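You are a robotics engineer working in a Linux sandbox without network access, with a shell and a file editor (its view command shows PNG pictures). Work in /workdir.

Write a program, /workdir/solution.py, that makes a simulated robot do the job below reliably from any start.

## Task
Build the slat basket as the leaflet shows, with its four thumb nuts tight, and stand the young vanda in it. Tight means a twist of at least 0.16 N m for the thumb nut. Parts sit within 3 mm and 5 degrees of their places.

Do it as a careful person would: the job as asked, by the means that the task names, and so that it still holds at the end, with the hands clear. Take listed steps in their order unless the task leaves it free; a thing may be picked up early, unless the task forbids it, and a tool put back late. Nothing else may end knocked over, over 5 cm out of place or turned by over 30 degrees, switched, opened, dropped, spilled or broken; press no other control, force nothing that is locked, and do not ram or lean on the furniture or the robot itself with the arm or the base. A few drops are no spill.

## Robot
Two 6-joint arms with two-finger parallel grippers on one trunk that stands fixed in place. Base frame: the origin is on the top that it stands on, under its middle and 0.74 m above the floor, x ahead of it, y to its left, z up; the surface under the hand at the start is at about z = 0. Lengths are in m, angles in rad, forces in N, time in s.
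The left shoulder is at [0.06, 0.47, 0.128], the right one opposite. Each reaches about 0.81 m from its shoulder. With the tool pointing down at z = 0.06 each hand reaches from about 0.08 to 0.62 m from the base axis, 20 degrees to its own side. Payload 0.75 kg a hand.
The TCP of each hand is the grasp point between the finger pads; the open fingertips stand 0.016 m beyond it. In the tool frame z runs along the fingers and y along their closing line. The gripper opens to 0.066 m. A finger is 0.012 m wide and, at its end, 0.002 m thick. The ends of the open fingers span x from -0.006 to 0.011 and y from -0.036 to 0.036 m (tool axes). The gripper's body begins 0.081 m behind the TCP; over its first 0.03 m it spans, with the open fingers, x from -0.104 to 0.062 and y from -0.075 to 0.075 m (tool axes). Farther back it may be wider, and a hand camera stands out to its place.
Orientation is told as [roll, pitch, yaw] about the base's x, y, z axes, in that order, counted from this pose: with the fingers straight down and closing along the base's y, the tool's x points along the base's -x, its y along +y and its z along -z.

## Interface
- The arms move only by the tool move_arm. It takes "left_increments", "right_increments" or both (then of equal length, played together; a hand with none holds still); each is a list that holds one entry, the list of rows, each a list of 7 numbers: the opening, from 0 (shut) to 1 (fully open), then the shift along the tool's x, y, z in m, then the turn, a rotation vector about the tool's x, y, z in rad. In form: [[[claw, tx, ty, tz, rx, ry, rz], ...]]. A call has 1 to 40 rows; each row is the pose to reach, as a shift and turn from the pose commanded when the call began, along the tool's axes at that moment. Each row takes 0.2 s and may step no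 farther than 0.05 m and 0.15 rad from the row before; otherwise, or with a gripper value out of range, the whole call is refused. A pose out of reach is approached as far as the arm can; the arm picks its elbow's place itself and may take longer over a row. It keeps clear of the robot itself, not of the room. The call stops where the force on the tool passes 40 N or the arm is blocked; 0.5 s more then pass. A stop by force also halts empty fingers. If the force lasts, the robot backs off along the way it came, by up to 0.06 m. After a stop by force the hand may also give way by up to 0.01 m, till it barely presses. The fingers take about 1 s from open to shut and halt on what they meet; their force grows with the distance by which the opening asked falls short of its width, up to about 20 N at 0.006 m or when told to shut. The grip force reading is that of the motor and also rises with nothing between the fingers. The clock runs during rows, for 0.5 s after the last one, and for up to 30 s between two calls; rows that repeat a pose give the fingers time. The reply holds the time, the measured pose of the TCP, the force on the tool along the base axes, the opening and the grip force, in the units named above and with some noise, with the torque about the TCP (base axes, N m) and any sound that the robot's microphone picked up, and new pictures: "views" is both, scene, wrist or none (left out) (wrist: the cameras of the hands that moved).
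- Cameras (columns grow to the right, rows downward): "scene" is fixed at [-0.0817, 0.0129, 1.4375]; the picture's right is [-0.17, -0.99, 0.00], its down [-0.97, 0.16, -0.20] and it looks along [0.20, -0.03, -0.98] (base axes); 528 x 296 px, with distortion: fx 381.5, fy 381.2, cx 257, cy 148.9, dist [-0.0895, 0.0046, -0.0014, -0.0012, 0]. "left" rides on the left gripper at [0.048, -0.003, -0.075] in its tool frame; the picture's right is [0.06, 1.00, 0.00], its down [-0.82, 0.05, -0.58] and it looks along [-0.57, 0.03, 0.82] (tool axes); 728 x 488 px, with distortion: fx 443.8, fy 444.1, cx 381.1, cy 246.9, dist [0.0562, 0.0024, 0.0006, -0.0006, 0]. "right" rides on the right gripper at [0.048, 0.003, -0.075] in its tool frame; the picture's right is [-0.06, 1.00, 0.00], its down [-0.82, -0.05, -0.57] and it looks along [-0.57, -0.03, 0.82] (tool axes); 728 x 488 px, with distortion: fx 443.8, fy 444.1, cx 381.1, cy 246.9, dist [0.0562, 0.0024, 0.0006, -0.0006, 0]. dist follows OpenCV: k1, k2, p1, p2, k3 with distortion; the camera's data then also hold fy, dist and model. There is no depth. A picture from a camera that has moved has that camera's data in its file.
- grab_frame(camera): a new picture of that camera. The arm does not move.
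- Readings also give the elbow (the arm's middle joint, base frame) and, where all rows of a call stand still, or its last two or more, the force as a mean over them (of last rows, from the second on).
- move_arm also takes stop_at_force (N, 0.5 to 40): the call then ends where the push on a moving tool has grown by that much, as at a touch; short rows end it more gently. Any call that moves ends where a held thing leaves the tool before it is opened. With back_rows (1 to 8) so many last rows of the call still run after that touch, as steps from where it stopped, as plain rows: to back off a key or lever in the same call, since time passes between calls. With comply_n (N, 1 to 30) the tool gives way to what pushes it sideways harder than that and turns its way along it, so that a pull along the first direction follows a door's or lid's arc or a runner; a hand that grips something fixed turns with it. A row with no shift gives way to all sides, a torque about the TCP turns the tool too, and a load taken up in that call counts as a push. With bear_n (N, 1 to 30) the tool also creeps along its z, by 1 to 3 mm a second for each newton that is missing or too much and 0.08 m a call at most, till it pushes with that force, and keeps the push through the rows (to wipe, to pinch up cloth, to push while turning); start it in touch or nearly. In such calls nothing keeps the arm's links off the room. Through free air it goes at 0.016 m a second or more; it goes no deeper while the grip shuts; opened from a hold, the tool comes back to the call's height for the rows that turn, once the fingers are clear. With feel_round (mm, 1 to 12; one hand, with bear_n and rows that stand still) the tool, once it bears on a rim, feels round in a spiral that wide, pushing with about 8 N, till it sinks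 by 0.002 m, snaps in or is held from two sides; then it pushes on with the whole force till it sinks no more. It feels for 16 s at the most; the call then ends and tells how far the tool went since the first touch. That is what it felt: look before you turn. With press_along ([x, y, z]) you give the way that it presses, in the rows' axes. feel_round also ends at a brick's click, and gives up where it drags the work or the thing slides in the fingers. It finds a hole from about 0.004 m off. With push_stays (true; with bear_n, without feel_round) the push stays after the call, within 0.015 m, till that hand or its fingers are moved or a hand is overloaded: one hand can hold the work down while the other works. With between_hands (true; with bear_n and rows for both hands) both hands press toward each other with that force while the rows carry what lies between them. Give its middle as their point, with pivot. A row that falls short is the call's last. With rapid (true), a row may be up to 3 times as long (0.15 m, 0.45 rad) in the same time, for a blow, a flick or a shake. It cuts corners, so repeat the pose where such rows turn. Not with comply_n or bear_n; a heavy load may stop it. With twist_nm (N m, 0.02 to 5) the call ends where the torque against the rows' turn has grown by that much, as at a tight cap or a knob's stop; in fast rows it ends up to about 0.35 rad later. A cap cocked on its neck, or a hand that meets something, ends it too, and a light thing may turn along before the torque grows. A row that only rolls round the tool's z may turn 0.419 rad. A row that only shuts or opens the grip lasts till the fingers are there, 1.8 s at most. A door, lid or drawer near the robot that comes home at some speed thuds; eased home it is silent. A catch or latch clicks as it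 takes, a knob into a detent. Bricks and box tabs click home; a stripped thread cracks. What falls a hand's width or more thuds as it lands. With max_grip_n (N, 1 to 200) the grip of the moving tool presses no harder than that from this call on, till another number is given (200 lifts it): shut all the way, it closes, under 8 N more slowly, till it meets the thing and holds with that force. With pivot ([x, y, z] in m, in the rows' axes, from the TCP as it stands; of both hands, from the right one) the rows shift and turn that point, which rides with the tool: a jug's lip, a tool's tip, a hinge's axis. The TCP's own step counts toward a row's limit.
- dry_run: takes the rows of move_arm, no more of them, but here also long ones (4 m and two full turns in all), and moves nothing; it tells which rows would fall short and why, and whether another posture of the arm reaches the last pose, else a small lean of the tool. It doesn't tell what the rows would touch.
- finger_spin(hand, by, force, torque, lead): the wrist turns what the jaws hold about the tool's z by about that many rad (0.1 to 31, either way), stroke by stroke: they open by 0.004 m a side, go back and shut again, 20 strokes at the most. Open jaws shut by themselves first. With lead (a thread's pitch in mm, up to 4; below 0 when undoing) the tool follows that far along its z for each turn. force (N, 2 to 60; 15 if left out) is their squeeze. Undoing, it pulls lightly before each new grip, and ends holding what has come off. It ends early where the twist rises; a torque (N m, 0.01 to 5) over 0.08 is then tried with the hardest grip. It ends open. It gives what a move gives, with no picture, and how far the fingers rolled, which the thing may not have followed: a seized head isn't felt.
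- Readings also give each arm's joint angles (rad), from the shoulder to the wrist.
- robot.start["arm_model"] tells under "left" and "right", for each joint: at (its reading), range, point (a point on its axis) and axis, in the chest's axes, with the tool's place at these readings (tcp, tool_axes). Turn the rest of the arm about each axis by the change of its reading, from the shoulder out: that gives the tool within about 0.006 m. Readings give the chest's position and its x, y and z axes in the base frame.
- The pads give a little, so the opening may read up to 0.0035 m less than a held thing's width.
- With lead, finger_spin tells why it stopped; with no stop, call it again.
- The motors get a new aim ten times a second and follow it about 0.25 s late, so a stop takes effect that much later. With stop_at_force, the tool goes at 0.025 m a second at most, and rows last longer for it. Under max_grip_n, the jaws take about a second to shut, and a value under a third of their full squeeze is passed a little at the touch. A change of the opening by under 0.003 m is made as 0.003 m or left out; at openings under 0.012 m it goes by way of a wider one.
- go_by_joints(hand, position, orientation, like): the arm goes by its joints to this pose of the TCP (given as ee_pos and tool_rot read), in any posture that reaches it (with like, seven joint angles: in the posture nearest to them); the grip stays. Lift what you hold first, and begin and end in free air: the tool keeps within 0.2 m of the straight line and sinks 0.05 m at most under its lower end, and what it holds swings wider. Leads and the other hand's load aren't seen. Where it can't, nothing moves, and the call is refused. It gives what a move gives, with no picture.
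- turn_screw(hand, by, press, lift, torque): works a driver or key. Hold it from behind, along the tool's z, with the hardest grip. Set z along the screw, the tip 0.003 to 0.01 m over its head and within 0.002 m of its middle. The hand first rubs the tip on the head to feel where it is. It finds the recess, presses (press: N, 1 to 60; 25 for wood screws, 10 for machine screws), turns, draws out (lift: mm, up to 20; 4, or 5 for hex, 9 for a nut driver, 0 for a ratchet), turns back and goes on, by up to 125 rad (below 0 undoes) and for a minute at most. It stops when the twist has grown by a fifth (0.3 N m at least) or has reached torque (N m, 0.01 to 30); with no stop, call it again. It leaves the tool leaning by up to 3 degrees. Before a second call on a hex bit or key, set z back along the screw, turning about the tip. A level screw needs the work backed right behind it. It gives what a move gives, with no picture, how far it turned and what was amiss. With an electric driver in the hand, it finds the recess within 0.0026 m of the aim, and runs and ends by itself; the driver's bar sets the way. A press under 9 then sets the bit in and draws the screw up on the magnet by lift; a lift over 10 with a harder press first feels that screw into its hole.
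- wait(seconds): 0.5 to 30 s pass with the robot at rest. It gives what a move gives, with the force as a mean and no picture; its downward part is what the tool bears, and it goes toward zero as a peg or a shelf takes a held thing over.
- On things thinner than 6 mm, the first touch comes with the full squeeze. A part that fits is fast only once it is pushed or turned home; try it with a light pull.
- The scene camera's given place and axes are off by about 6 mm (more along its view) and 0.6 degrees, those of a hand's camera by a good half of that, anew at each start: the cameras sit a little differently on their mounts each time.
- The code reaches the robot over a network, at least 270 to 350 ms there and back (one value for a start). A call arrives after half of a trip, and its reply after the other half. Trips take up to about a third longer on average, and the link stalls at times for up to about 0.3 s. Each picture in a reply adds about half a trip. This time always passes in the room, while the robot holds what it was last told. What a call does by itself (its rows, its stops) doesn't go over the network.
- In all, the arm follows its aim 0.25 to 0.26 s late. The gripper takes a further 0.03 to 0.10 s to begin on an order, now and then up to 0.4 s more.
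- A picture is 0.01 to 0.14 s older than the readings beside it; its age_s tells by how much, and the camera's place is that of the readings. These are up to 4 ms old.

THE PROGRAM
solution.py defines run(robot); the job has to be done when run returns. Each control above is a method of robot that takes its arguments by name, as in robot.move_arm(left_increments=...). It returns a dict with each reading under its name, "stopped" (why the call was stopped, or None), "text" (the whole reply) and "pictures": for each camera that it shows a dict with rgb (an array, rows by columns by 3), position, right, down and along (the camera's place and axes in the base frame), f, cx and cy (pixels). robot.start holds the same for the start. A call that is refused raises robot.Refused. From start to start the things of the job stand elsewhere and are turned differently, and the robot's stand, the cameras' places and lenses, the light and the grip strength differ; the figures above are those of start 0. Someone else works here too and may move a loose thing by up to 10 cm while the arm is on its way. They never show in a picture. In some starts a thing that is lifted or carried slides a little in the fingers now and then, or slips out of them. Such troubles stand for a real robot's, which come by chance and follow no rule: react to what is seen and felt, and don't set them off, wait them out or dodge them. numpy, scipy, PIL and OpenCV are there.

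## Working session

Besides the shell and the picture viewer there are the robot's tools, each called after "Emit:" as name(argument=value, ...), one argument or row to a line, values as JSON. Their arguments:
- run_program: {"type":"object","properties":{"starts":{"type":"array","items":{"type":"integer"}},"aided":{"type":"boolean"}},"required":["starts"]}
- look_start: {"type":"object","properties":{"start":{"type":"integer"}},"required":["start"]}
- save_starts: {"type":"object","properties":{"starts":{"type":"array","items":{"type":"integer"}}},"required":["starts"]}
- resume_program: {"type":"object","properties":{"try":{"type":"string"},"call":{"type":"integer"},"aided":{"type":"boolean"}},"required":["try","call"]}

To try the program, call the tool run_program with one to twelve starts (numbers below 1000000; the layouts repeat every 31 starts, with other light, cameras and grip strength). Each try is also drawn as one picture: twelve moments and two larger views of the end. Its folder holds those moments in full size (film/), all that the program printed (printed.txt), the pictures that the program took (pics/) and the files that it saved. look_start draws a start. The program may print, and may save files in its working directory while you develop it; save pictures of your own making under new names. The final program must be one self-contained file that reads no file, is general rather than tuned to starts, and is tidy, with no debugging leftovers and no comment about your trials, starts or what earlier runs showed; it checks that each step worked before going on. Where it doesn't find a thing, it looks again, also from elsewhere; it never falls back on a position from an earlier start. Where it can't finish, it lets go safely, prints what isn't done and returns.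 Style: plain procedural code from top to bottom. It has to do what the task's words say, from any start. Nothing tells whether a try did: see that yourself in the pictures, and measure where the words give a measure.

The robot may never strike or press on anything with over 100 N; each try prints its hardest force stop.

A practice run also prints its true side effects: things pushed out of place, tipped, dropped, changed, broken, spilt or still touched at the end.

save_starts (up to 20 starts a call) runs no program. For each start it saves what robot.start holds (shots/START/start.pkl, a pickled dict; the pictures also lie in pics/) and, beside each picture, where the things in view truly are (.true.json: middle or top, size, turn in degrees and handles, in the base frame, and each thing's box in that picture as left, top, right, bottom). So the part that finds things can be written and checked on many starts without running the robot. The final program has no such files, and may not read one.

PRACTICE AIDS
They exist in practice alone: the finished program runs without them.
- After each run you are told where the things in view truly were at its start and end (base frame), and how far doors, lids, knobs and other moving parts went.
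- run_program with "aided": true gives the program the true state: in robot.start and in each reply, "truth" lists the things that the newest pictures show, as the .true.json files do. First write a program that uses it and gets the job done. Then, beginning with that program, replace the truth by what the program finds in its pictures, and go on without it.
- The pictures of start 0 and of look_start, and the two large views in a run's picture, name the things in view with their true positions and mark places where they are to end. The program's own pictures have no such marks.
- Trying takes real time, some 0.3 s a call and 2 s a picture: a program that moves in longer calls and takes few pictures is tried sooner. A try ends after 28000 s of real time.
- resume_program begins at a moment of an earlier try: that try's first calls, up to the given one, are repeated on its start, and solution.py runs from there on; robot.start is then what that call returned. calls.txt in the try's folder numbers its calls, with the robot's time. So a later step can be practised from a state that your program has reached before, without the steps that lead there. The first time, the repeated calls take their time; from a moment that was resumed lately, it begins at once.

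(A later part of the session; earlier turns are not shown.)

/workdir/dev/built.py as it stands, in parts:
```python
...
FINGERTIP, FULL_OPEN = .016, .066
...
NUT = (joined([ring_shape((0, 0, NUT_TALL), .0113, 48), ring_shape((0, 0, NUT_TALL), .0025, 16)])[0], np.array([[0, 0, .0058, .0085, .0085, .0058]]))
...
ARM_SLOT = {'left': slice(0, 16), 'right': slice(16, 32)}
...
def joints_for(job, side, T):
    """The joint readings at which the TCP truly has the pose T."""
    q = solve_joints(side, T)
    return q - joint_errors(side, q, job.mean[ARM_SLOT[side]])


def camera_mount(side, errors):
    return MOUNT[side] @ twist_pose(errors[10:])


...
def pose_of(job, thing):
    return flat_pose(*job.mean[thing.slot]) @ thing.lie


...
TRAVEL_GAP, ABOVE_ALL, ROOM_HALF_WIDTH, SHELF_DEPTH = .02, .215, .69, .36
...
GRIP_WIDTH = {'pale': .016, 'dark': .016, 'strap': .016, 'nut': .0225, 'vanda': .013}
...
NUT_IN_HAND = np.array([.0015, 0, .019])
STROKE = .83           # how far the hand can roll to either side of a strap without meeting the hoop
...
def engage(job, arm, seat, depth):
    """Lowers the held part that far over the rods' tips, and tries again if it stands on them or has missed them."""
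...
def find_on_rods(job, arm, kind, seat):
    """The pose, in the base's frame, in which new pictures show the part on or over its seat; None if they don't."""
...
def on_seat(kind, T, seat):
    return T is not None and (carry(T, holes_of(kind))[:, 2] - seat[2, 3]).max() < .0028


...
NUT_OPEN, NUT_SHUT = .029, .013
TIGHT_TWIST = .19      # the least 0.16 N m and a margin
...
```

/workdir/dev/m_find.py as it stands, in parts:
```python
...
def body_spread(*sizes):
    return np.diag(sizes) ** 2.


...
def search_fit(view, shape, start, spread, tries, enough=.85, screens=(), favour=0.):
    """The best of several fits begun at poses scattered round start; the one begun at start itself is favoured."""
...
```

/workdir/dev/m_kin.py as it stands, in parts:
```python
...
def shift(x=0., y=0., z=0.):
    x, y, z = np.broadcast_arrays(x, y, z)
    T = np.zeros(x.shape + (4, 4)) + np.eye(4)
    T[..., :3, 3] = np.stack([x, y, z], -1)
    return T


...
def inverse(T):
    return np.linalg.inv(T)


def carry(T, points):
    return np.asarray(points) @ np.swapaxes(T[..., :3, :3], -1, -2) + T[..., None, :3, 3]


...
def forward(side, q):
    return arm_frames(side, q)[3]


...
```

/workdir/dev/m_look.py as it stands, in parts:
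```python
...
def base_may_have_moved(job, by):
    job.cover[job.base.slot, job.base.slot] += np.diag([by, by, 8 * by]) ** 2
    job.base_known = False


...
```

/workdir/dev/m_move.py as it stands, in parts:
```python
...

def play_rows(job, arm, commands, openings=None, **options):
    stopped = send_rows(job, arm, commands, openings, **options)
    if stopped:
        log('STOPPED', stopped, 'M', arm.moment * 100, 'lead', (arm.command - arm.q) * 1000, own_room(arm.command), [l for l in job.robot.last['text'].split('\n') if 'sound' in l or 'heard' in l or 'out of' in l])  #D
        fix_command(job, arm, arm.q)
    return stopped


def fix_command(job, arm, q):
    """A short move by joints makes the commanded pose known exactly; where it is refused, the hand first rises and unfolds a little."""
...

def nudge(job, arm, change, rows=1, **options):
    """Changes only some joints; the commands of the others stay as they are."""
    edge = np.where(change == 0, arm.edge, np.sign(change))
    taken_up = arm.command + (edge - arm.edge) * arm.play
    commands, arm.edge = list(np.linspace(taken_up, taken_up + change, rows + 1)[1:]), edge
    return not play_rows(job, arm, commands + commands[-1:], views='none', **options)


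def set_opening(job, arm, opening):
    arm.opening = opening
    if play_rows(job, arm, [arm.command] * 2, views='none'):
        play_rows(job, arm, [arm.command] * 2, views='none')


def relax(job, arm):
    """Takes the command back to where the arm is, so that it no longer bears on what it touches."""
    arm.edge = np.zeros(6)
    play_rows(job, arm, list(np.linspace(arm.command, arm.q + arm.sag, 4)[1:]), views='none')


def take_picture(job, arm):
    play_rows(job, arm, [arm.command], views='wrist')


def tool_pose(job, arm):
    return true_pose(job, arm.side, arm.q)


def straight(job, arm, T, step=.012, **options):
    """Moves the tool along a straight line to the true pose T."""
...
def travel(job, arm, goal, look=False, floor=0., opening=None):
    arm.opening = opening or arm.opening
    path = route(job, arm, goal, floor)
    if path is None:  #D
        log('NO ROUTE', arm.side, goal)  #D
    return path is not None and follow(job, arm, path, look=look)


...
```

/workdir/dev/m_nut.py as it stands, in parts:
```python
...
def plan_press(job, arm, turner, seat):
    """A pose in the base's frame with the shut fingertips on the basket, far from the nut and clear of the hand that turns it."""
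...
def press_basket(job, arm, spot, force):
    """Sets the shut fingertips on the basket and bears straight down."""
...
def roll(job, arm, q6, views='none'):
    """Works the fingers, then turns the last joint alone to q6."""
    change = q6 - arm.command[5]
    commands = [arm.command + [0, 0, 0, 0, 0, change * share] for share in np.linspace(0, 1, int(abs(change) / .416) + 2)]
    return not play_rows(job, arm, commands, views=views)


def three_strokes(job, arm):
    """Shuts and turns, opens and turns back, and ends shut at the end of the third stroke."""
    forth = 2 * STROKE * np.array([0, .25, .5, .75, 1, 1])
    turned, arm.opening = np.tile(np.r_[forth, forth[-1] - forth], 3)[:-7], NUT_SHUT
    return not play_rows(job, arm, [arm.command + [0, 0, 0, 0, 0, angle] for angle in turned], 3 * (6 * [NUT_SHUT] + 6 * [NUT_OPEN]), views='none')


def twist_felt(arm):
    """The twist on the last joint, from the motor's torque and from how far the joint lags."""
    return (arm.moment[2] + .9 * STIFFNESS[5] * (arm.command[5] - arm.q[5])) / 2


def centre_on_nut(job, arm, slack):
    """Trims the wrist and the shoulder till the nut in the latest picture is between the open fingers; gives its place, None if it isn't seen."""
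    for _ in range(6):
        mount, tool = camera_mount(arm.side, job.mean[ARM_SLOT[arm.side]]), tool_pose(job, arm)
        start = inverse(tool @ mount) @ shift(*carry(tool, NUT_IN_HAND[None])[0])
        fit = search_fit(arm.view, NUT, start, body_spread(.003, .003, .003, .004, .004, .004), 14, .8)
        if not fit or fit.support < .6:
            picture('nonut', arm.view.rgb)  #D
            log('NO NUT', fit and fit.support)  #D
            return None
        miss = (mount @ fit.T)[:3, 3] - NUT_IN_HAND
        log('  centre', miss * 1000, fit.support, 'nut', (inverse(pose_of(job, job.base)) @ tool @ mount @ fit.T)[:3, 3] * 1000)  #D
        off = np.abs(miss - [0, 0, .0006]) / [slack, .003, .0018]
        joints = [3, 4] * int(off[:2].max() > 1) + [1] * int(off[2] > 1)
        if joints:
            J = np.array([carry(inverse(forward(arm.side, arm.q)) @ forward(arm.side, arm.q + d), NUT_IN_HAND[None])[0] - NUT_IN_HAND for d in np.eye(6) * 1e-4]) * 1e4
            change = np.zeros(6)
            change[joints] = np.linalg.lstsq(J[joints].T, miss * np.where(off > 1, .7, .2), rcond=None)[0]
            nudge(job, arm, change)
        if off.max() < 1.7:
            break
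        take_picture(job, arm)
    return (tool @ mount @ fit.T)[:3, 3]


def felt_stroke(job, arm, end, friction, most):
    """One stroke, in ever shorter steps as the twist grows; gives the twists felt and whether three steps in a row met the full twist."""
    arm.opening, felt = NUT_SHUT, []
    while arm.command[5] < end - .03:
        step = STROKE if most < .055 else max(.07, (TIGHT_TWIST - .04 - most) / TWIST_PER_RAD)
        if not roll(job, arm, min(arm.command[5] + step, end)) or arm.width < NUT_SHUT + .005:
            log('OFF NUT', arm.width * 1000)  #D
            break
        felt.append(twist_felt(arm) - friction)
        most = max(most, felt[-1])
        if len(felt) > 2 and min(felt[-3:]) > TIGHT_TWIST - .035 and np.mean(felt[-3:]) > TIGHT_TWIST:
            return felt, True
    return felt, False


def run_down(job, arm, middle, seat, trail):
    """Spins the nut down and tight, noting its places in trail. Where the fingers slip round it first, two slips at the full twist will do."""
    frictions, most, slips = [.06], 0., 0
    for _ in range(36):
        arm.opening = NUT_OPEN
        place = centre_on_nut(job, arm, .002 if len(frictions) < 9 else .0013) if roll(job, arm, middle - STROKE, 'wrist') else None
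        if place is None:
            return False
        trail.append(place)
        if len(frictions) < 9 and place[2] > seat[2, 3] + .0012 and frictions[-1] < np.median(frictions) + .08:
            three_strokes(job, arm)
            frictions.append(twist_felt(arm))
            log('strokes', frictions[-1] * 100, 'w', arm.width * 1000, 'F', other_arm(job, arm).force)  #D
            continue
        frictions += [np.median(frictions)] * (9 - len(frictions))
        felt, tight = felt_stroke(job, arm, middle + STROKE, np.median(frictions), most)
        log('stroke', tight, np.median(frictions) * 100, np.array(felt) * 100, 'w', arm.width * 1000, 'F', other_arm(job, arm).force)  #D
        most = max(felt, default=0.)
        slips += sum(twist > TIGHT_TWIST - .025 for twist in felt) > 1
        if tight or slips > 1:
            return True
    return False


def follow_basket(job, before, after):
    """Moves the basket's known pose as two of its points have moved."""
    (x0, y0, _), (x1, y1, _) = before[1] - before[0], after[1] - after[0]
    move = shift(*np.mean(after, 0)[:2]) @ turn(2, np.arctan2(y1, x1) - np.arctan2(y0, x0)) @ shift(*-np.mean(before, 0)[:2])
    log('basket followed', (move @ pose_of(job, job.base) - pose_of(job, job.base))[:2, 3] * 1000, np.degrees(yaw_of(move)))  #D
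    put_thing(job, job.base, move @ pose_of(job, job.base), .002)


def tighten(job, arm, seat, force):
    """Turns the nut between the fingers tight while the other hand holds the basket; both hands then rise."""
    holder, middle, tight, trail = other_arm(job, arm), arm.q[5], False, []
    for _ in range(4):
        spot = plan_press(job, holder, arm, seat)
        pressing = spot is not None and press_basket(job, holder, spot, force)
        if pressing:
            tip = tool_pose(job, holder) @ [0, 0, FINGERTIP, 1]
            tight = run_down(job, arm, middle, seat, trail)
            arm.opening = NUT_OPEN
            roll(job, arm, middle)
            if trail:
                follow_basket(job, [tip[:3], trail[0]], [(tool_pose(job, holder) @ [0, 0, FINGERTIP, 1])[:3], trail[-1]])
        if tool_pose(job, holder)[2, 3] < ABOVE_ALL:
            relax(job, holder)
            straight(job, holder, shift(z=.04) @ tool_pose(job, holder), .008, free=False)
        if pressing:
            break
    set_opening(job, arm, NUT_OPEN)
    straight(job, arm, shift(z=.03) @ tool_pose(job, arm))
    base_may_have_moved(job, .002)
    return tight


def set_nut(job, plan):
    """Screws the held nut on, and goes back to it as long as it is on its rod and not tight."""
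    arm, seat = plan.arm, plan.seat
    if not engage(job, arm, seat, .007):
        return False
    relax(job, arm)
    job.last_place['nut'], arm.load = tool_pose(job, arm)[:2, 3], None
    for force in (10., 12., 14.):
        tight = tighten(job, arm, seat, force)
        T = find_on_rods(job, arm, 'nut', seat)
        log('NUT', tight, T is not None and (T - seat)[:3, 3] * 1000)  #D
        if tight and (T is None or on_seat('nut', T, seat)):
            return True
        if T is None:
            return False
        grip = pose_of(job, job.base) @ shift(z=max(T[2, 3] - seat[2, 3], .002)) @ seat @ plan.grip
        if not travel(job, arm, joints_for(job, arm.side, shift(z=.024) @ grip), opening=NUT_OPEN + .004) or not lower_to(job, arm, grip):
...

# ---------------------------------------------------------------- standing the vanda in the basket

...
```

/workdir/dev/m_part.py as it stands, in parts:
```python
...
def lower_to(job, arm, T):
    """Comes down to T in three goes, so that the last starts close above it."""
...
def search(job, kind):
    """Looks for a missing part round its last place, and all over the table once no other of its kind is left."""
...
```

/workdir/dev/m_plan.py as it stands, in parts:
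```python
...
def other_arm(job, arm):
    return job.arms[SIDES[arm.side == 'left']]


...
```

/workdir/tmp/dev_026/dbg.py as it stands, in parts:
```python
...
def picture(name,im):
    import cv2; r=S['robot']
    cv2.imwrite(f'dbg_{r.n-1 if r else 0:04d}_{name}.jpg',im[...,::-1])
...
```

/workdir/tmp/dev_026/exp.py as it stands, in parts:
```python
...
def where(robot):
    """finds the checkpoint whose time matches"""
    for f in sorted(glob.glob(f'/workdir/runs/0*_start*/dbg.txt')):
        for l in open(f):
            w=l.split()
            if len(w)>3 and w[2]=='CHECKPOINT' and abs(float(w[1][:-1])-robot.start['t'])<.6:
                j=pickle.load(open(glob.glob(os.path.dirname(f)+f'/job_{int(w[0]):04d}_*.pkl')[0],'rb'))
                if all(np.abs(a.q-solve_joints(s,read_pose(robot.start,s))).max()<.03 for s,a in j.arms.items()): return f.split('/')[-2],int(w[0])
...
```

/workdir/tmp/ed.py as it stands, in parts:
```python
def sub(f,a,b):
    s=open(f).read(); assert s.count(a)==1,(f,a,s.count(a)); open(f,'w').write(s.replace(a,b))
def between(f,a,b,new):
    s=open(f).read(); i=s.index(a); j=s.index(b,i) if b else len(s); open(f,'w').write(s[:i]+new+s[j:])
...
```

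```bash
cd /workdir; awk '$1>=478 && $1<=530' runs/026_start34/dbg.txt | cut -c1-200; echo; awk '$1>=345 && $1<=433' runs/026_start40/dbg.txt | cut -c1-200
```

```text
478 1270s   centre [-1.5 -0.4  0.5] 0.95 nut [ 61.8 -61.1 104.3]
479 1278s strokes 7.97 w 20.20 F [-0.3  1.5 22.2]
480 1280s   centre [-1.9  1.1  3.3] 0.94 nut [ 61.9 -60.8 103.2]
482 1289s strokes 2.15 w 20.20 F [ 0.4  1.8 20.7]
483 1291s   centre [-1.4 -0.2 -4. ] 0.92 nut [ 61.8 -60.8 102.8]
485 1293s   centre [-1.6 -0.   1.5] 0.94 nut [ 62.1 -60.9 102.7]
486 1302s strokes 3.45 w 20.20 F [-0.1  0.1 22. ]
487 1304s   centre [-1.3 -0.5  8.1] 0.91 nut [ 62.4 -61.3 102.5]
489 1306s   centre [-1.7 -0.1 -2.4] 0.91 nut [ 62.2 -60.8 102.2]
491 1315s strokes 7.24 w 20.20 F [ 0.1 -1.1 22.6]
492 1317s   centre [-1.8 -0.1  3.2] 0.97 nut [ 62.6 -60.8 101.4]
495 1322s stroke False 4.17 [-1.   3.2] w 20.20 F [-1.1 -0.5 21.8]
496 1325s   centre [-1.1 -1.6 -4.7] 0.94 nut [ 62.6 -60.5 101.4]
498 1327s   centre [-0.8 -1.8 -4.3] 0.95 nut [ 63.5 -59.  101.5]
499 1329s STOPPED stopped in row 2 (left hand): the held thing left the tool; the commanded pose is now the measured one M [ 7. 11. -1.] lead [ -2.8 -66.8  33.    2.2 -25.4  -2.2] []
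501 1331s   centre [-2.3 -2.2 -2.1] 0.95 nut [ 63.9 -58.6 101.4]
503 1333s   centre [-1.6 -0.9  4.1] 0.94 nut [ 63.8 -58.9 101.2]
505 1336s   centre [-0.5 -1.6  3.6] 0.97 nut [ 63.7 -58.9 101.3]
508 1340s stroke False 4.17 [ 1.9 15. ] w 20.40 F [-0.2  2.5  0. ]
509 1342s   centre [ 0.3  0.9 -2.5] 0.90 nut [ 62.3 -55.2 101.1]
511 1345s   centre [-0.9  0.2 -1.2] 0.91 nut [ 62.2 -55.3 101. ]
521 1358s stroke True 4.17 [ 6.4 15.2 15.9 18.1 18.5 13.1 18.9 25.4 27. ] w 20.20 F [1.  0.6 1.5]
522 1360s basket followed [0.7 0.7] 3.02
524 1364s SHORT [  3.5 -57.2  25.6 -27.2 -44.4  14.9] [ 1.3  0.7  0.9 -0.4  1.1 -1.5] [ 0.1 -3.2 -4.4]
529 1378s basket fit 1248 0.68 [   4.8    5.2    0.5    1.6   -3.1 -131.4]
529 1378s verify 64 1.00 [-0.1  0.3  0.9 -0.2 -0.5  0. ] base [357.1 107.4  16.7]
529 1378s NUT True [-0.1  0.3  0.9]
529 1378s CHECKPOINT p16 cpu 70 real 2699 [ -1.7 -27.5   4.    0.4  -5.8   1.6] [ 3.1 12.1  4.8  2.3  2.4  3.9] [  1.  -12.6  -5.7  -0.6   0.1  -0.9] [2.  8.5 7.2 3.2 2.8 2.3]
529 1378s PLAN nut 16 left 17 0.50 grip [ 1.5  0.  18.5] axis [   0.    0. -100.] drop 0.00
530 1383s take left nut 17 True [  0.    0.1 -26.5]

346 916s strokes 4.90 w 20.30 F [-0.4 -1.  22. ]
347 918s   centre [-0.4  0.7 -2.6] 0.94 nut [ 61.1  61.9 103.3]
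349 920s   centre [-0.9  0.8 -2.3] 0.94 nut [ 61.1  61.8 103.3]
351 930s strokes 3.06 w 20.30 F [-1.4  1.1 21.4]
352 932s   centre [-1.3  1.1  6.4] 0.95 nut [ 61.6  61.2 102.7]
354 934s   centre [0.2 1.1 2.6] 0.95 nut [ 61.6  61.5 102.8]
356 943s strokes 165.48 w 26.20 F [-0.9  1.8 22.4]
357 945s   centre [-1.3 -3.8 -8.8] 0.91 nut [ 64.6  57.5 102.6]
359 948s   centre [-1.2 -3.7 -7.6] 0.85 nut [ 63.3  58.6 102.6]
361 950s   centre [-1.  -3.6 -7.8] 0.87 nut [ 61.9  58.6 104.1]
363 953s   centre [-0.8 -3.5 -7.8] 0.91 nut [ 61.1  58.2 105.3]
365 956s   centre [-0.  -3.2 -8.3] 0.87 nut [ 58.3  56.8 109.2]
367 958s   centre [ 1.2 -2.  -8.4] 0.75 nut [ 56.7  56.8 113.7]
368 960s STOPPED stopped in row 2 (right hand): the force on the tool passed its limit at 40 N (the readings are from after the stop); the commanded pose is now the measured one M [ 14. -22. -29.] lea
372 966s stroke False 6.00 [-1.1 -2.1] w 21.70 F [-0.8  3.8 -1.3]
373 968s   centre [-0.3 -2.6 -4.4] 0.87 nut [ 56.4  61.2 102.2]
375 971s   centre [ 0.2 -2.  -1.3] 0.87 nut [ 56.2  61.2 102.4]
378 975s stroke False 6.00 [-1.6 -0.8] w 21.90 F [-0.5  1.5 -1.1]
379 977s   centre [-1.9  2.1 -3.6] 0.97 nut [ 54.7  63.9 102.2]
381 980s   centre [-0.7  2.  -2. ] 0.94 nut [ 54.9  64.3 102.2]
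384 985s stroke False 6.00 [-2.2 -1.4] w 21.90 F [-0.3  1.4 -0.4]
385 986s   centre [-0.8  1.9  3.2] 0.98 nut [ 54.9  65.8 102.1]
388 992s stroke False 6.00 [-2.2 -4.5] w 21.50 F [-0.6  0.8 -0.1]
389 994s   centre [0.2 1.5 0.9] 0.89 nut [ 55.3  65.8 101.5]
391 997s stroke False 6.00 [-2.7 -0.7] w 20.50 F [-0.5 -0.5 -0.2]
392 999s   centre [-1.8  1.9 -2.7] 0.91 nut [ 55.8  66.2 101.5]
394 1002s   centre [-1.   1.8 -2. ] 0.91 nut [ 56.1  66.1 101.6]
397 1007s stroke False 6.00 [-2.3 -4.5] w 20.30 F [-0.2  2.5 -0.4]
398 1009s   centre [-1.5  1.3  4.3] 0.95 nut [ 57.3  66.4 101.2]
400 1012s   centre [-1.   0.4  1.1] 0.95 nut [ 57.2  66.6 101.1]
402 1016s stroke False 6.00 [-0.8 -2.8] w 20.30 F [-1.4  4.4 -0.9]
403 1018s   centre [-1.   0.5 -1. ] 0.97 nut [ 57.5  67.3 101.1]
405 1021s stroke False 6.00 [-1.8 -1.6] w 20.30 F [-0.6  2.3 -0.2]
406 1023s   centre [-1.1  0.2  0.4] 0.95 nut [ 57.6  67.1 100.7]
408 1027s stroke False 6.00 [-0.4 14.6] w 20.30 F [-0.6  1.5  0.6]
409 1029s   centre [-1.4  0.1 -2.3] 0.91 nut [ 58.1  67.8 100.6]
421 1045s stroke True 6.00 [ 5.3  7.9  8.6  9.2  8.3  9.4 10.4 16.  20.7 18.9 19.4] w 20.30 F [-0.6  2.3  2.2]
422 1047s basket followed [0.6 3.7] 3.25
424 1050s SHORT [-10.4 -51.3   1.9  26.8 -32.8  -6.7] [-1.3  0.7  0.8  0.5  1.3  1.8] [-0.6  5.  -3.5]
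430 1067s basket fit 1058 0.17 [  0.5  -0.4  -1.7 -11.5 -11.  -40.5]
431 1072s basket fit 1247 0.19 [ -16.8   13.1   -1.9  -39.    16.7 -256.7]
432 1083s basket fit 1332 0.56 [ -12.4   31.4   -2.8   65.3   -5.7 -374.7]
433 1097s basket fit 1271 0.78 [ -14.2   24.5   -0.8    9.1    6.5 -371.7]
433 1097s verify 64 0.94 [ 0.1 -0.1 -0.8  0.1  0.  -0. ] base [ 330.1  -66.8 -295.1]
433 1097s NUT True [ 0.1 -0.1 -0.8]
433 1097s CHECKPOINT p15 cpu 76 real 2106 [ -0.4 -12.3  -8.7   0.2  -3.2   1.1] [1.9 8.  8.9 2.6 4.5 3. ] [ -3.4  -4.5 -30.2   0.6  16.   -6.7] [1.8 9.5 9.6 3.1 5.6 4.6]
433 1097s PLAN nut 15 right 12 1.50 grip [ 1.5  0.  18.5] axis [   0.    0. -100.] drop 0.00
```

```bash
cd /workdir; cat > tmp/n3.py <<'E'
import sys,re
for s in sys.argv[1:]:
    out=[]
    for l in open(f'runs/{s}/dbg.txt'):
        if 'centre [' in l:
            v=[float(x) for x in re.search(r'centre \[(.*?)\]',l).group(1).split()]
            z=v[2]; out.append(f"{z:+.1f}"+('^' if z<-1.2 else 'v' if z>2.4 else ''))
        elif ' strokes ' in l: out.append('S')
        elif ' stroke ' in l: out.append('s')
        elif 'NUT ' in l and ('True' in l or 'False' in l): print(s[-2:],' '.join(out)); out=[]
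E
python3 tmp/n3.py 026_start{32,33,34,35,39,40,41,42}
```

```text
32 -1.5^ S -0.1 S +1.6 S +3.3v S -5.1^ -1.5^ S +2.8v S -0.4 S -0.9 s -1.1 s -1.4^ s +1.6 s +3.6v s -0.1 s
32 -2.9^ -2.1^ S +2.0 S +2.2 S +4.9v -0.4 S -1.1 S -3.5^ -3.0^ -1.8^ S +7.2v +4.5v +0.2 S -2.3^ S -0.3 s +1.7 s +2.7v s
32 -2.3^ S +0.5 S +3.5v S -2.0^ S +1.2 S +3.1v S -1.3^ S +2.1 S +4.0v +0.3 s -1.1 s -1.3^ s
32 -2.7^ -2.1^ S +1.0 S +3.6v S -2.4^ S +2.5v S -0.7 S -1.0 S -0.7 S -0.7 s -0.4 s -0.4 s -0.3 s
33 -1.4^ S +0.1 S +1.0 S +8.1v -3.4^ +2.7v S
33 +0.8 S +1.3 S
33 -6.0^ -5.2^ -4.6^ -4.6^ -4.6^ +13.0v S +0.6 S +1.0 s +1.0 s +0.9 s +1.0 s
33 -1.4^ S +1.0 S +3.6v S -6.4^ -0.4 S +3.5v S -3.6^ +2.1 S +5.5v -1.4^ S +3.1v S -3.0^ +2.0 s +1.8 s +2.3 s
33 -0.4 S +0.0 S +0.7 S +1.4 S +2.3 S +2.6v S -0.4 S -0.9 S -0.6 s -0.8 s -0.8 s
33 +0.6 S +1.6 S +2.7v S +0.2 S +0.4 S +0.1 S +0.7 S +1.3 S +1.6 s +1.6 s +1.7 s
34 +0.0 S -0.2 S +0.5 S +0.7 S +1.1 S +1.8 S +2.4 S -0.6 S -0.8 s -1.0 s -1.1 s
34 +0.5 S -0.7 S -0.1 S +1.5 S +0.5 S +3.3v S -4.0^ +1.5 S +8.1v -2.4^ S +3.2v s -4.7^ -4.3^ -2.1^ +4.1v +3.6v s -2.5^ -1.2 s
34 +2.2 S +4.0v +1.1 S +0.7 S +0.5 S +1.1 S +1.4 S +1.9 S +2.3 S +2.9v s +2.7v s +1.8 s
34 -1.9^ S +0.9 S +3.0v S -3.8^ +2.7v S -2.9^ +3.4v S -2.4^ S +4.3v +0.5 S -2.1^ S +5.2v -2.6^ -0.9 s +0.9 s +2.2 s
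35 -0.6 S -0.5 S -0.2 S +0.0 S +0.1 S +0.8 S +1.3 s +1.3 s +1.4 s +1.5 s +1.8 s +1.7 s +1.7 s +2.0 s +2.4 s
35 -1.0 S +0.8 S +1.0 S +2.1 S +2.8v S -3.4^ -0.0 S +2.5v S +0.3 S -1.2 s -1.9^ s +2.8v s
35 -0.9 S -0.3 S +0.8 S +1.4 S +1.8 S +2.7v S -0.7 S -0.7 S -0.8 s -0.5 s -0.4 s
35 -1.9^ S +0.8 S +2.4 S +3.8v -0.1 S -2.2^ S +0.4 S +2.4 S +5.1v +0.7 S -2.2^ -1.5^ s +0.9 s +2.0 s
39 -3.1^ -2.3^ S +2.2 S +5.7v +0.5 S -3.0^ -2.4^ S +3.7v +2.5v S -2.5^ -1.7^ S +5.6v +2.1 S -1.8^ S +1.3 s +3.1v s -0.6 s
39 -1.4^ S +3.0v S -2.5^ +1.5 S +3.6v S -2.5^ +1.7 S +4.3v -0.4 S -1.9^ S +3.3v S -1.8^ s +2.7v s -1.1 s
39 -2.5^ -1.2 S +1.6 S +3.8v +0.1 S -1.6^ S +3.3v S -1.8^ S +3.0v S -1.4^ S +3.5v s -0.6 s -1.0 s
39 -1.6^ S +0.4 S +0.2 S +4.7v -1.1 S -4.7^ -0.7 S +2.8v S +1.5 S +1.4 S +2.2 s -1.6^ s +1.4 s
40 -8.6^ -6.5^ -2.8^ -1.1 S +9.4v +0.4 S -4.5^ +0.6 S +6.3v +3.3v S -2.6^ -2.3^ S +6.4v +2.6v S -8.8^ -7.6^ -7.8^ -7.8^ -8.3^ -8.4^ s -4.4^ -1.3^ s -3.6^ -2.0^ s +3.2v s +0.9 s -2.7^ -2.0^ s +4.3v +1.1 s -1.0 s +0.4 s -2.3^ s
40 -2.2^ S -0.1 S +1.3 S +2.9v S -0.4 S -0.7 S -0.6 S -0.3 S -0.1 s +0.6 s
40 -3.0^ -2.4^ S +0.1 S +3.3v S -2.4^ S +1.0 S +2.6v S -0.0 S +0.2 S +0.8 s +0.7 s +0.3 s
40 -3.2^ -0.7 S +0.5 S +1.7 S +3.3v S -2.8^ +0.7 S +2.6v S -1.1 S -1.1 S -0.8 s -0.7 s -0.7 s
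41 +0.3 S +1.0 S +0.8 S +1.9 S +3.1v S -1.3^ S +2.1 S +2.7v S -0.4 s -0.9 s -2.0^ s
41 -1.6^ S +0.5 S +2.5v S -2.8^ -1.9^ S +3.3v S -0.5 S -0.6 S -0.4 S -0.2 s +0.0 s
41 +0.2 S +0.8 S -0.7 S +4.5v -0.9 S -4.0^ -3.4^ -0.0 S +5.1v +0.3 S -4.6^ -0.9 S +5.8v +2.9v S -2.1^ s +0.2 s +3.4v s
41 +1.2 S +2.1 S +3.3v S -0.4 S +0.5 S -0.5 S -0.2 S -0.0 S +0.4 s +0.9 s +0.7 s
42 -2.4^ S -0.5 S +4.2v -3.8^ +3.9v -3.4^ +1.8 S +0.7 S +5.6v -2.0^ S -0.2 S +3.1v S -6.5^ -4.3^ -0.4 +3.0v s -0.9 +0.4 s +1.8 s -0.1 s
42 -5.0^ -4.2^ -1.6^ S +1.7 S +5.0v +2.0 S -0.3 S -1.3^ S +2.1 S +5.0v -0.8 S -1.0 S -1.0 s -1.9^ s
42 -1.3^ S +0.2 S +1.4 S +2.6v S -3.2^ -2.3^ S +1.2 S +3.5v S +0.6 s +0.2 s -0.1 s -0.1 s -0.8 s -0.9 s
42 -2.7^ -1.9^ S +1.6 S +3.7v -0.6 S -1.3^ S +1.0 S +3.0v S -0.7 S -0.8 S -0.6 s -0.6 s -0.6 s
```

```bash
cd /workdir; cat > tmp/n4.py <<'E'
import sys,re
for s in sys.argv[1:]:
    out=[];w=[]
    for l in open(f'runs/{s}/dbg.txt'):
        if ' stroke' in l:
            out.append(float(re.search(r'F \[(.*?)\]',l).group(1).split()[2])); w.append(float(re.search(r' w (\S+)',l).group(1)))
        elif 'NUT ' in l and ('True' in l or 'False' in l): print(s[-2:],'F',min(out),max(out),'w',min(w),max(w)); out=[];w=[]
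E
python3 tmp/n4.py 026_start{32,33,34,35,39,40,41,42}; grep -h 'stroke True' runs/026_start{32,33,34,35,39,40,41,42}/dbg.txt | cut -c1-150
```

```text
32 F 19.5 21.3 w 20.5 20.8
32 F 17.9 22.5 w 20.5 20.5
32 F 19.3 21.4 w 20.5 20.5
32 F 17.5 19.9 w 20.5 21.8
33 F 1.0 20.6 w 13.0 20.5
33 F 21.4 22.3 w 13.0 20.5
33 F 0.5 2.1 w 20.4 21.9
33 F 21.9 23.9 w 20.4 20.5
33 F 18.1 20.8 w 20.4 20.6
33 F 19.0 22.2 w 20.4 20.5
34 F 20.0 22.0 w 20.2 20.4
34 F 0.0 22.6 w 20.2 20.4
34 F 18.4 19.7 w 20.2 20.4
34 F 18.4 20.0 w 20.2 21.8
35 F 19.5 22.0 w 20.2 20.6
35 F 20.1 21.5 w 20.2 20.4
35 F 14.1 17.6 w 20.2 20.4
35 F 21.3 23.3 w 20.2 20.2
39 F 18.4 20.1 w 20.4 20.4
39 F 22.1 24.0 w 20.4 20.6
39 F 19.2 22.1 w 20.4 22.0
39 F 20.6 23.1 w 20.4 20.6
40 F -1.3 23.0 w 20.1 26.2
40 F 20.5 21.6 w 20.3 20.3
40 F 20.0 22.5 w 20.3 20.3
40 F 20.8 22.4 w 20.3 21.7
41 F 19.0 20.9 w 20.4 21.1
41 F 19.9 22.3 w 20.4 21.8
41 F 20.3 22.9 w 20.4 20.4
41 F 19.3 21.3 w 20.4 20.4
42 F 17.8 22.1 w 20.4 27.0
42 F 20.2 22.3 w 20.4 20.4
42 F 18.0 22.2 w 20.4 20.4
42 F 18.8 20.2 w 20.4 20.4
382 993s stroke True 5.77 [10.8 22.6 23.2 23.6] w 20.50 F [ 0.3  0.5 21.2]
456 1196s stroke True 6.00 [ 7.4 15.9 17.2 16.5 20.3 18.9 25.4] w 20.50 F [ 0.   1.5 21.7]
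538 1407s stroke True 5.48 [ 6.6 11.8 14.1 17.7 24.8 27.5] w 20.50 F [ 0.2 -1.2 20. ]
606 1600s stroke True 7.01 [11.7 15.1 18.7 19.  24.5] w 20.50 F [ 2.6 -2.4 17.5]
430 1175s stroke True 6.00 [20.5 31.6 34.4] w 20.50 F [-1.1  1.2  2.1]
504 1379s stroke True 5.26 [11.6 19.  19.8 22. ] w 20.40 F [ 0.3  0.2 22.8]
561 1557s stroke True 6.00 [14.6 21.2 22.5 23.7] w 20.50 F [-0.7 -0.8 19.2]
635 1772s stroke True 5.39 [ 6.8 17.3 21.3 21.6] w 20.40 F [ 0.1  0.  20.3]
440 1157s stroke True 6.09 [ 2.2 14.6 18.1 19.8 22.8] w 20.20 F [-0.5 -1.3 20.8]
521 1358s stroke True 4.17 [ 6.4 15.2 15.9 18.1 18.5 13.1 18.9 25.4 27. ] w 20.20 F [1.  0.6 1.5]
589 1542s stroke True 6.00 [ 6.5 15.9 18.4 19.1 18.  20.3] w 20.40 F [-0.6 -0.8 18.8]
668 1746s stroke True 4.83 [16.1 28.6 27.4] w 20.20 F [-0.7  0.1 19. ]
361 1011s stroke True 6.00 [ 9.3 25.3 28.6 30.3] w 20.40 F [ 1.4  0.6 20.9]
430 1200s stroke True 6.00 [13.1 13.3 17.4 18.  20.3 18.5 23.8] w 20.40 F [-0.5  0.7 20.7]
504 1405s stroke True 5.93 [10.4 17.4 19.7 20.2] w 20.40 F [ 0.7  0.  16.2]
590 1640s stroke True 5.50 [ 6.2 11.2 13.4 18.4 21.4 23.9] w 20.20 F [-1.2  0.4 22.2]
395 1002s stroke True 5.09 [ 6.3 17.  17.1 21.5 21. ] w 20.40 F [-0.3  0.  19.2]
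466 1188s stroke True 6.00 [12.5 12.5 11.7 14.1 16.9 16.6 18.8 19.9 23.5] w 20.60 F [-0.9 -0.7 23. ]
542 1381s stroke True 6.44 [ 8.5 10.  14.  19.6 20.2 19.6] w 20.40 F [ 0.1  0.5 20.8]
629 1622s stroke True 6.00 [ 9.3 12.5 15.3 18.3 21.2 21.5] w 20.60 F [-0.2 -0.1 21.7]
421 1045s stroke True 6.00 [ 5.3  7.9  8.6  9.2  8.3  9.4 10.4 16.  20.7 18.9 19.4] w 20.30 F [-0.6  2.3  2.2]
487 1273s stroke True 1.05 [-1.4  4.7  5.5 11.1 14.8 13.7 17.5 18.6 21.5] w 20.30 F [ 0.3 -0.4 21.4]
550 1457s stroke True 5.64 [16.2 13.5 27.6 28.1 28.3] w 20.30 F [ 0.1 -0.9 21.3]
621 1669s stroke True 2.52 [23.8 29.5 33.7] w 20.30 F [ 0.5  0.9 21.7]
373 991s stroke True 6.00 [18.7 25.6 32.4] w 20.40 F [-0.2  0.4 20.3]
436 1167s stroke True 5.92 [ 6.3 12.1 12.3 13.4 13.2 16.1 19.9 25.8] w 20.40 F [ 0.   0.5 21.3]
512 1369s stroke True 6.85 [ 6.6 18.  20.6 21.9] w 20.40 F [ 0.6  0.9 21.8]
579 1559s stroke True 6.71 [27.5 33.5 34.2] w 20.40 F [ 0.   1.3 19.5]
430 1089s stroke True 5.75 [-0.   2.1  7.3 10.6 13.2 11.9 18.8 16.6 18.2 21.1 25.1] w 20.40 F [-2.2 -0.3 21.7]
501 1293s stroke True 6.73 [11.  12.7 12.5 15.4 17.  19.4 18.8 22.9] w 20.40 F [ 0.2  0.2 21.5]
576 1493s stroke True 7.06 [20.8 21.2 24.3] w 20.40 F [-0.1 -1.1 20.7]
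653 1707s stroke True 7.49 [ 9.8 17.2 16.4 16.3 18.7 22.1] w 20.40 F [ 0.  -0.1 19.3]
```

```bash
cd /workdir; cat tmp/ed.py; cat > tmp/e6.py <<'E'
import sys; sys.path.insert(0,'tmp')
from ed import *
sub(M,"""        fix_command(job, arm, arm.q)
    return stopped
""","""        for each in (arm, other_arm(job, arm)):
            fix_command(job, each, each.q)
    return stopped
""")
sub(M,"""def play_rows(job, arm, commands, openings=None, **options):
""",'''def play_rows(job, arm, commands, openings=None, **options):
    """Plays the commands; a stop leaves both arms commanded to where they are."""
''')
between(M,'def nudge(','def set_opening(','''def nudge(job, arm, change, rows=1, eased=False):
    """Changes only some joints. Eased, the lead over their friction is then taken back, so that they don't creep on when shaken."""
    edge = np.where(change == 0, arm.edge, np.sign(change))
    taken_up = arm.command + (edge - arm.edge) * arm.play
    commands, arm.edge = list(np.linspace(taken_up, taken_up + change, rows + 1)[1:]), edge * (not eased)
    ending = commands[-1:] * 3 + [commands[-1] - edge * arm.play] if eased else commands[-1:]
    return not play_rows(job, arm, commands + ending, views='none')


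''')
between(N,'def centre_on_nut(','def felt_stroke(','''def centre_on_nut(job, arm, seat, slack):
    """Trims the wrist and the shoulder till the nut in the latest picture is between the open fingers; gives its place, None if that fails."""
    for _ in range(7):
        mount, tool = camera_mount(arm.side, job.mean[ARM_SLOT[arm.side]]), tool_pose(job, arm)
        start = inverse(tool @ mount) @ shift(*carry(tool, NUT_IN_HAND[None])[0])
        fit = search_fit(arm.view, NUT, start, body_spread(.003, .003, .003, .004, .004, .004), 14, .8)
        if not fit or fit.support < .6:
            picture('nonut', arm.view.rgb)  #D
            log('NO NUT', fit and fit.support)  #D
            return None
        place = (tool @ mount @ fit.T)[:3, 3]
        miss = (mount @ fit.T)[:3, 3] - NUT_IN_HAND - [0, 0, .001 - .6 * np.clip(place[2] - seat[2, 3] - .001, 0, .004)]
        log('  centre', miss * 1000, fit.support, 'nut', (inverse(pose_of(job, job.base)) @ tool @ mount @ fit.T)[:3, 3] * 1000, 'z', tool[2, 3] * 1000)  #D
        off = np.abs(miss) / [slack, .0025, .0017]
        joints = [3, 4] * int(off[:2].max() > 1) + [1] * int(off[2] > 1)
        if joints:
            J = np.array([carry(inverse(forward(arm.side, arm.q)) @ forward(arm.side, arm.q + d), NUT_IN_HAND[None])[0] - NUT_IN_HAND for d in np.eye(6) * 1e-4]) * 1e4
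            change = np.zeros(6)
            change[joints] = np.linalg.lstsq(J[joints].T, np.clip(miss * np.where(off > 1, .7, .2), -.003, .003), rcond=None)[0]
            nudge(job, arm, change, eased=True)
        if off.max() < 1.6:
            return place
        take_picture(job, arm)
    return None


''')
between(N,'def run_down(','def follow_basket(','''def run_down(job, arm, seat, trail):
    """Spins the nut down and tight, noting its places in trail. Where the fingers slip round it first, two slips at the full twist will do.
    It ends where the basket is no longer held or the fingers catch on the strap, and leaves them as they are where they have lost the nut."""
    middle, frictions, most, slips, tight = arm.q[5], [.06], 0., 0, False
    for _ in range(36):
        arm.opening = NUT_OPEN
        if tight or not roll(job, arm, middle - STROKE, 'wrist') or arm.width > NUT_OPEN + .0018 or other_arm(job, arm).force[2] < 9:
            break
        place = centre_on_nut(job, arm, seat, .002 if len(frictions) < 9 else .0013)
        if place is None:
            return False
        trail.append(place)
        if len(frictions) < 9 and place[2] > seat[2, 3] + .0012 and frictions[-1] < np.median(frictions) + .08:
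            three_strokes(job, arm)
            frictions.append(twist_felt(arm))
            log('strokes', frictions[-1] * 100, 'w', arm.width * 1000, 'F', other_arm(job, arm).force)  #D
        else:
            frictions += [np.median(frictions)] * (9 - len(frictions))
            felt, tight = felt_stroke(job, arm, middle + STROKE, np.median(frictions), most)
            log('stroke', tight, np.median(frictions) * 100, np.array(felt) * 100, 'w', arm.width * 1000, 'F', other_arm(job, arm).force)  #D
            most = max(felt, default=0.)
            slips += sum(twist > TIGHT_TWIST - .025 for twist in felt) > 1
            tight = tight or slips > 1
        if arm.width < NUT_SHUT + .005:
            return False
        if arm.width > GRIP_WIDTH['nut'] + .001:
            tight = False
            break
    arm.opening = NUT_OPEN
    roll(job, arm, middle)
    return tight


''')
between(N,'def tighten(','# ---------------------------------------------------------------- standing the vanda','''def tighten(job, arm, seat, force):
    """Turns the nut between the fingers tight while the other hand holds the basket; both hands then rise."""
    holder, tight, trail = other_arm(job, arm), False, []
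    for _ in range(4):
        spot = plan_press(job, holder, arm, seat)
        pressing = spot is not None and press_basket(job, holder, spot, force)
        if pressing:
            tip = tool_pose(job, holder) @ [0, 0, FINGERTIP, 1]
            tight = run_down(job, arm, seat, trail)
            if trail:
                follow_basket(job, [tip[:3], trail[0]], [(tool_pose(job, holder) @ [0, 0, FINGERTIP, 1])[:3], trail[-1]])
        if tool_pose(job, holder)[2, 3] < ABOVE_ALL:
            relax(job, holder)
            straight(job, holder, shift(z=.04) @ tool_pose(job, holder), .008, free=False)
        if pressing:
            break
    else:
        set_opening(job, arm, NUT_OPEN)
    straight(job, arm, shift(z=.03) @ tool_pose(job, arm))
    base_may_have_moved(job, .002)
    return tight


def set_nut(job, plan):
    """Screws the held nut on, and goes back to it as long as it is on its rod and not tight."""
    arm, seat = plan.arm, plan.seat
    if not engage(job, arm, seat, .007):
        return False
    job.last_place['nut'], arm.load = tool_pose(job, arm)[:2, 3], None
    for force in np.linspace(10, 14, 5):
        relax(job, arm)
        tight = tighten(job, arm, seat, force)
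        T = find_on_rods(job, arm, 'nut', seat)
        log('NUT', tight, T is not None and (T - seat)[:3, 3] * 1000)  #D
        if tight and (T is None or on_seat('nut', T, seat)):
            return True
        if T is None:
            return False
        grip = pose_of(job, job.base) @ shift(z=max(T[2, 3] - seat[2, 3], .003)) @ seat @ plan.grip
        if not travel(job, arm, joints_for(job, arm.side, shift(z=.024) @ grip), opening=NUT_OPEN + .004) or not lower_to(job, arm, grip):
            break
    job.stuck = True
    return False


''')
E
python3 tmp/e6.py; grep -n "nudge(" dev/m_*.py; python3 dev/build.py | tail -3
```

```text
def sub(f,a,b):
    s=open(f).read(); assert s.count(a)==1,(f,a,s.count(a)); open(f,'w').write(s.replace(a,b))
def between(f,a,b,new):
    s=open(f).read(); i=s.index(a); j=s.index(b,i) if b else len(s); open(f,'w').write(s[:i]+new+s[j:])
F,L,P,N,J,M,R,PL,E,SH=['/workdir/dev/m_%s.py'%n for n in 'find look part nut job move rods plan est shape'.split()]
dev/m_move.py:104:def nudge(job, arm, change, rows=1, eased=False):
dev/m_nut.py:86:    nudge(job, arm, -force * lever / STIFFNESS, 4)
dev/m_nut.py:136:            nudge(job, arm, change, eased=True)
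dev/m_rods.py:45:        if not nudge(job, arm, change):
dev/m_rods.py:81:            nudge(job, arm, np.array([0, min(gap, .06 if _ == 0 else .004) / shoulder_lever(job, arm), 0, 0, 0, 0]), int(gap / .004) + 1)
unused globals ['layer_seats', 'rod_shape']
twice []
2192 lines
```

```bash
cd /workdir; cat dev/replay.py dev/exp.py dev/dbg.py tmp/expsol.py; ls runs/026_start35 | grep job_
```

```text
"""replay.py CODEDIR RUN call... : replays a try with the code it ran, saves the job at these calls and all basket_fit inputs."""
import sys,pickle,copy,os
sys.path.insert(0,sys.argv[1])
import dbg; from rec import load
import m_job,m_look,m_rods,m_nut,m_part
import numpy as np
run=sys.argv[2]; calls=set(map(int,sys.argv[3:])); L=load(run); J=[None]; fits=[]
class Done(Exception): pass
class R:
    Refused=type('Refused',(Exception,),{}); start=L[0][2]; n=1; last=L[0][2]
    def __getattr__(s,name):
        def call(**kw):
            if s.n-1 in calls:
                job=J[0]; job.robot=None; pickle.dump(job,open(f'/workdir/runs/{run}/job_{s.n-1:04d}_mid.pkl','wb')); job.robot=s; print('saved',s.n-1)
            if s.n>=len(L): raise Done
            n,k,r=L[s.n]
            same=n==name and set(k)==set(kw) and all(np.shape(k[x])==np.shape(kw[x]) and np.allclose(k[x],kw[x],atol=3e-3) for x in k if 'incr' in x)
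            if not same:
                if name=='move_arm' and n=='go_by_joints': raise s.Refused('row steps')
                print('diverged at',s.n,n,name); raise Done
            s.n+=1; s.last=r if 't' in r else s.last
            return r
        return call
rob=R()
for m in list(sys.modules.values()):
    if getattr(m,'__name__','').startswith('m_'):
        m.log=lambda *a:None; m.picture=lambda *a:None; m.checkpoint=lambda *a:None
real=m_look.basket_fit
def spy(job,view,screens=(),doubt=1.,**k):
    fit=real(job,view,screens,doubt,**k)
    fits.append(dict(n=rob.n-1,side=view.side,q=view.q,width=view.width,mean=job.mean.copy(),cover=job.cover.copy(),placed=list(job.placed),screens=screens,doubt=doubt,slot=job.base.slot,
        load=copy.deepcopy(job.arms[view.side].load),old=fit and (fit.T,fit.count,fit.support)))
    return fit
for m in (m_look,m_part,m_rods,m_nut,m_job): m.basket_fit=spy
import glob
eng=[]; rl=m_rods.load_height; ae=m_rods.aim_errors; SEAT=[None]
def ae2(job,arm,seat,q): SEAT[0]=seat; return ae(job,arm,seat,q)
m_rods.aim_errors=m_nut.aim_errors=ae2
def lh(job,arm):
    h=rl(job,arm); r=L[rob.n-1][2]
    if r['pictures'] and not (eng and eng[-1]['n']==rob.n-1):
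        eng.append(dict(n=rob.n-1,side=arm.side,q=arm.q,mean=job.mean.copy(),cover=job.cover.copy(),placed=list(job.placed),slot=job.base.slot,load=copy.deepcopy(arm.load),seat=SEAT[0],h=h))
    return h
m_rods.load_height=m_nut.load_height=lh
for f in sorted(glob.glob(f'/workdir/runs/{run}/job_*_p*.pkl')):
    rob.n=int(f.split('job_')[1][:4])+1; job=J[0]=pickle.load(open(f,'rb')); job.robot=rob; m_job.STOP[0]=len(job.placed)+1
    if len(job.placed)<int(os.environ.get('FROM',0)): continue
    try: m_job.build(job)
    except Done: pass
print('replayed',rob.n,'of',len(L)); pickle.dump(fits,open(f'/workdir/runs/{run}/basket_fits.pkl','wb'))
pickle.dump(eng,open(f'/workdir/runs/{run}/engage.pkl','wb'))
from m_job import *
import dbg,m_job,m_nut,glob,os
from rec import Rec
def where(robot):
    """finds the checkpoint whose time matches"""
    for f in sorted(glob.glob(f'/workdir/runs/0*_start*/dbg.txt')):
        for l in open(f):
            w=l.split()
            if len(w)>3 and w[2]=='CHECKPOINT' and abs(float(w[1][:-1])-robot.start['t'])<.6:
                j=pickle.load(open(glob.glob(os.path.dirname(f)+f'/job_{int(w[0]):04d}_*.pkl')[0],'rb'))
                if all(np.abs(a.q-solve_joints(s,read_pose(robot.start,s))).max()<.03 for s,a in j.arms.items()): return f.split('/')[-2],int(w[0])
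import pickle
def resumed(robot):
    job=dbg.resume(robot,*where(robot)); take_readings(job,job.robot.start)
    return job
def finish(job):
    build(job)
    for arm in job.arms.values(): put_aside(job,arm); park(job,arm)
def run(robot):
    if robot.start['t']>1: finish(resumed(robot))
    else:
        robot=Rec(robot); dbg.S['robot']=robot; m_job.run(robot)
import pickle,time,os,numpy as np
np.set_printoptions(suppress=True,linewidth=220,precision=1)
S=dict(robot=None,f=None)
def fmt(a):
    return f'{a:.2f}' if isinstance(a,(float,np.floating)) else str(a)
def log(*a):
    r=S['robot']
    if r is None: print(*map(fmt,a)); return
    if S['f'] is None: S['f']=open('dbg.txt','w')
    print(r.n-1,f"{r.last['t']:.0f}s",*map(fmt,a),file=S['f'],flush=True)
def checkpoint(job,tag):
    r=S['robot']
    if r is None: return
    rob=job.robot; job.robot=None; views={s:a.view for s,a in job.arms.items()}
    pickle.dump(job,open(f'job_{r.n-1:04d}_{tag}.pkl','wb')); job.robot=rob
    log('CHECKPOINT',tag,'cpu',round(time.process_time()),'real',round(time.time()-r.t0),*[x for a in job.arms.values() for x in (a.sag*1000,a.play*1000)])
def picture(name,im):
    import cv2; r=S['robot']
    cv2.imwrite(f'dbg_{r.n-1 if r else 0:04d}_{name}.jpg',im[...,::-1])
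def resume(robot,run,call):
    """loads the checkpoint of that call"""
    import glob; from rec import Rec
    robot=Rec(robot); robot.n=call+1; S['robot']=robot
    job=pickle.load(open(glob.glob(f'/workdir/runs/{run}/job_{call:04d}_*.pkl')[0],'rb')); job.robot=robot
    for a in job.arms.values():
        if not hasattr(a,'barred'): a.barred=[]
    for k,v in dict(last_place={},stuck=False,vanda_tries=0,base_known=True).items():
        if not hasattr(job,k): setattr(job,k,v)
    for t in job.things:
        if not hasattr(t,'lie'): t.lie=np.eye(4); t.stray=False
    return job
import sys,traceback; sys.path.insert(0,'/workdir/dev')
import dbg,exp
def run(robot):
    try: exp.run(robot)
    except Exception:
        dbg.log(traceback.format_exc()); print('EXC',traceback.format_exc()[-200:])
job_0044_p0.pkl
job_0069_p1.pkl
job_0083_p2.pkl
job_0102_p3.pkl
job_0117_p4.pkl
job_0130_p5.pkl
job_0145_p6.pkl
job_0160_p7.pkl
job_0186_p8.pkl
job_0209_p9.pkl
job_0224_p10.pkl
job_0238_p11.pkl
job_0266_p12.pkl
job_0286_p13.pkl
job_0302_p14.pkl
job_0368_p15.pkl
job_0438_p16.pkl
job_0511_p17.pkl
job_0597_p18.pkl
job_0647_p19.pkl
```

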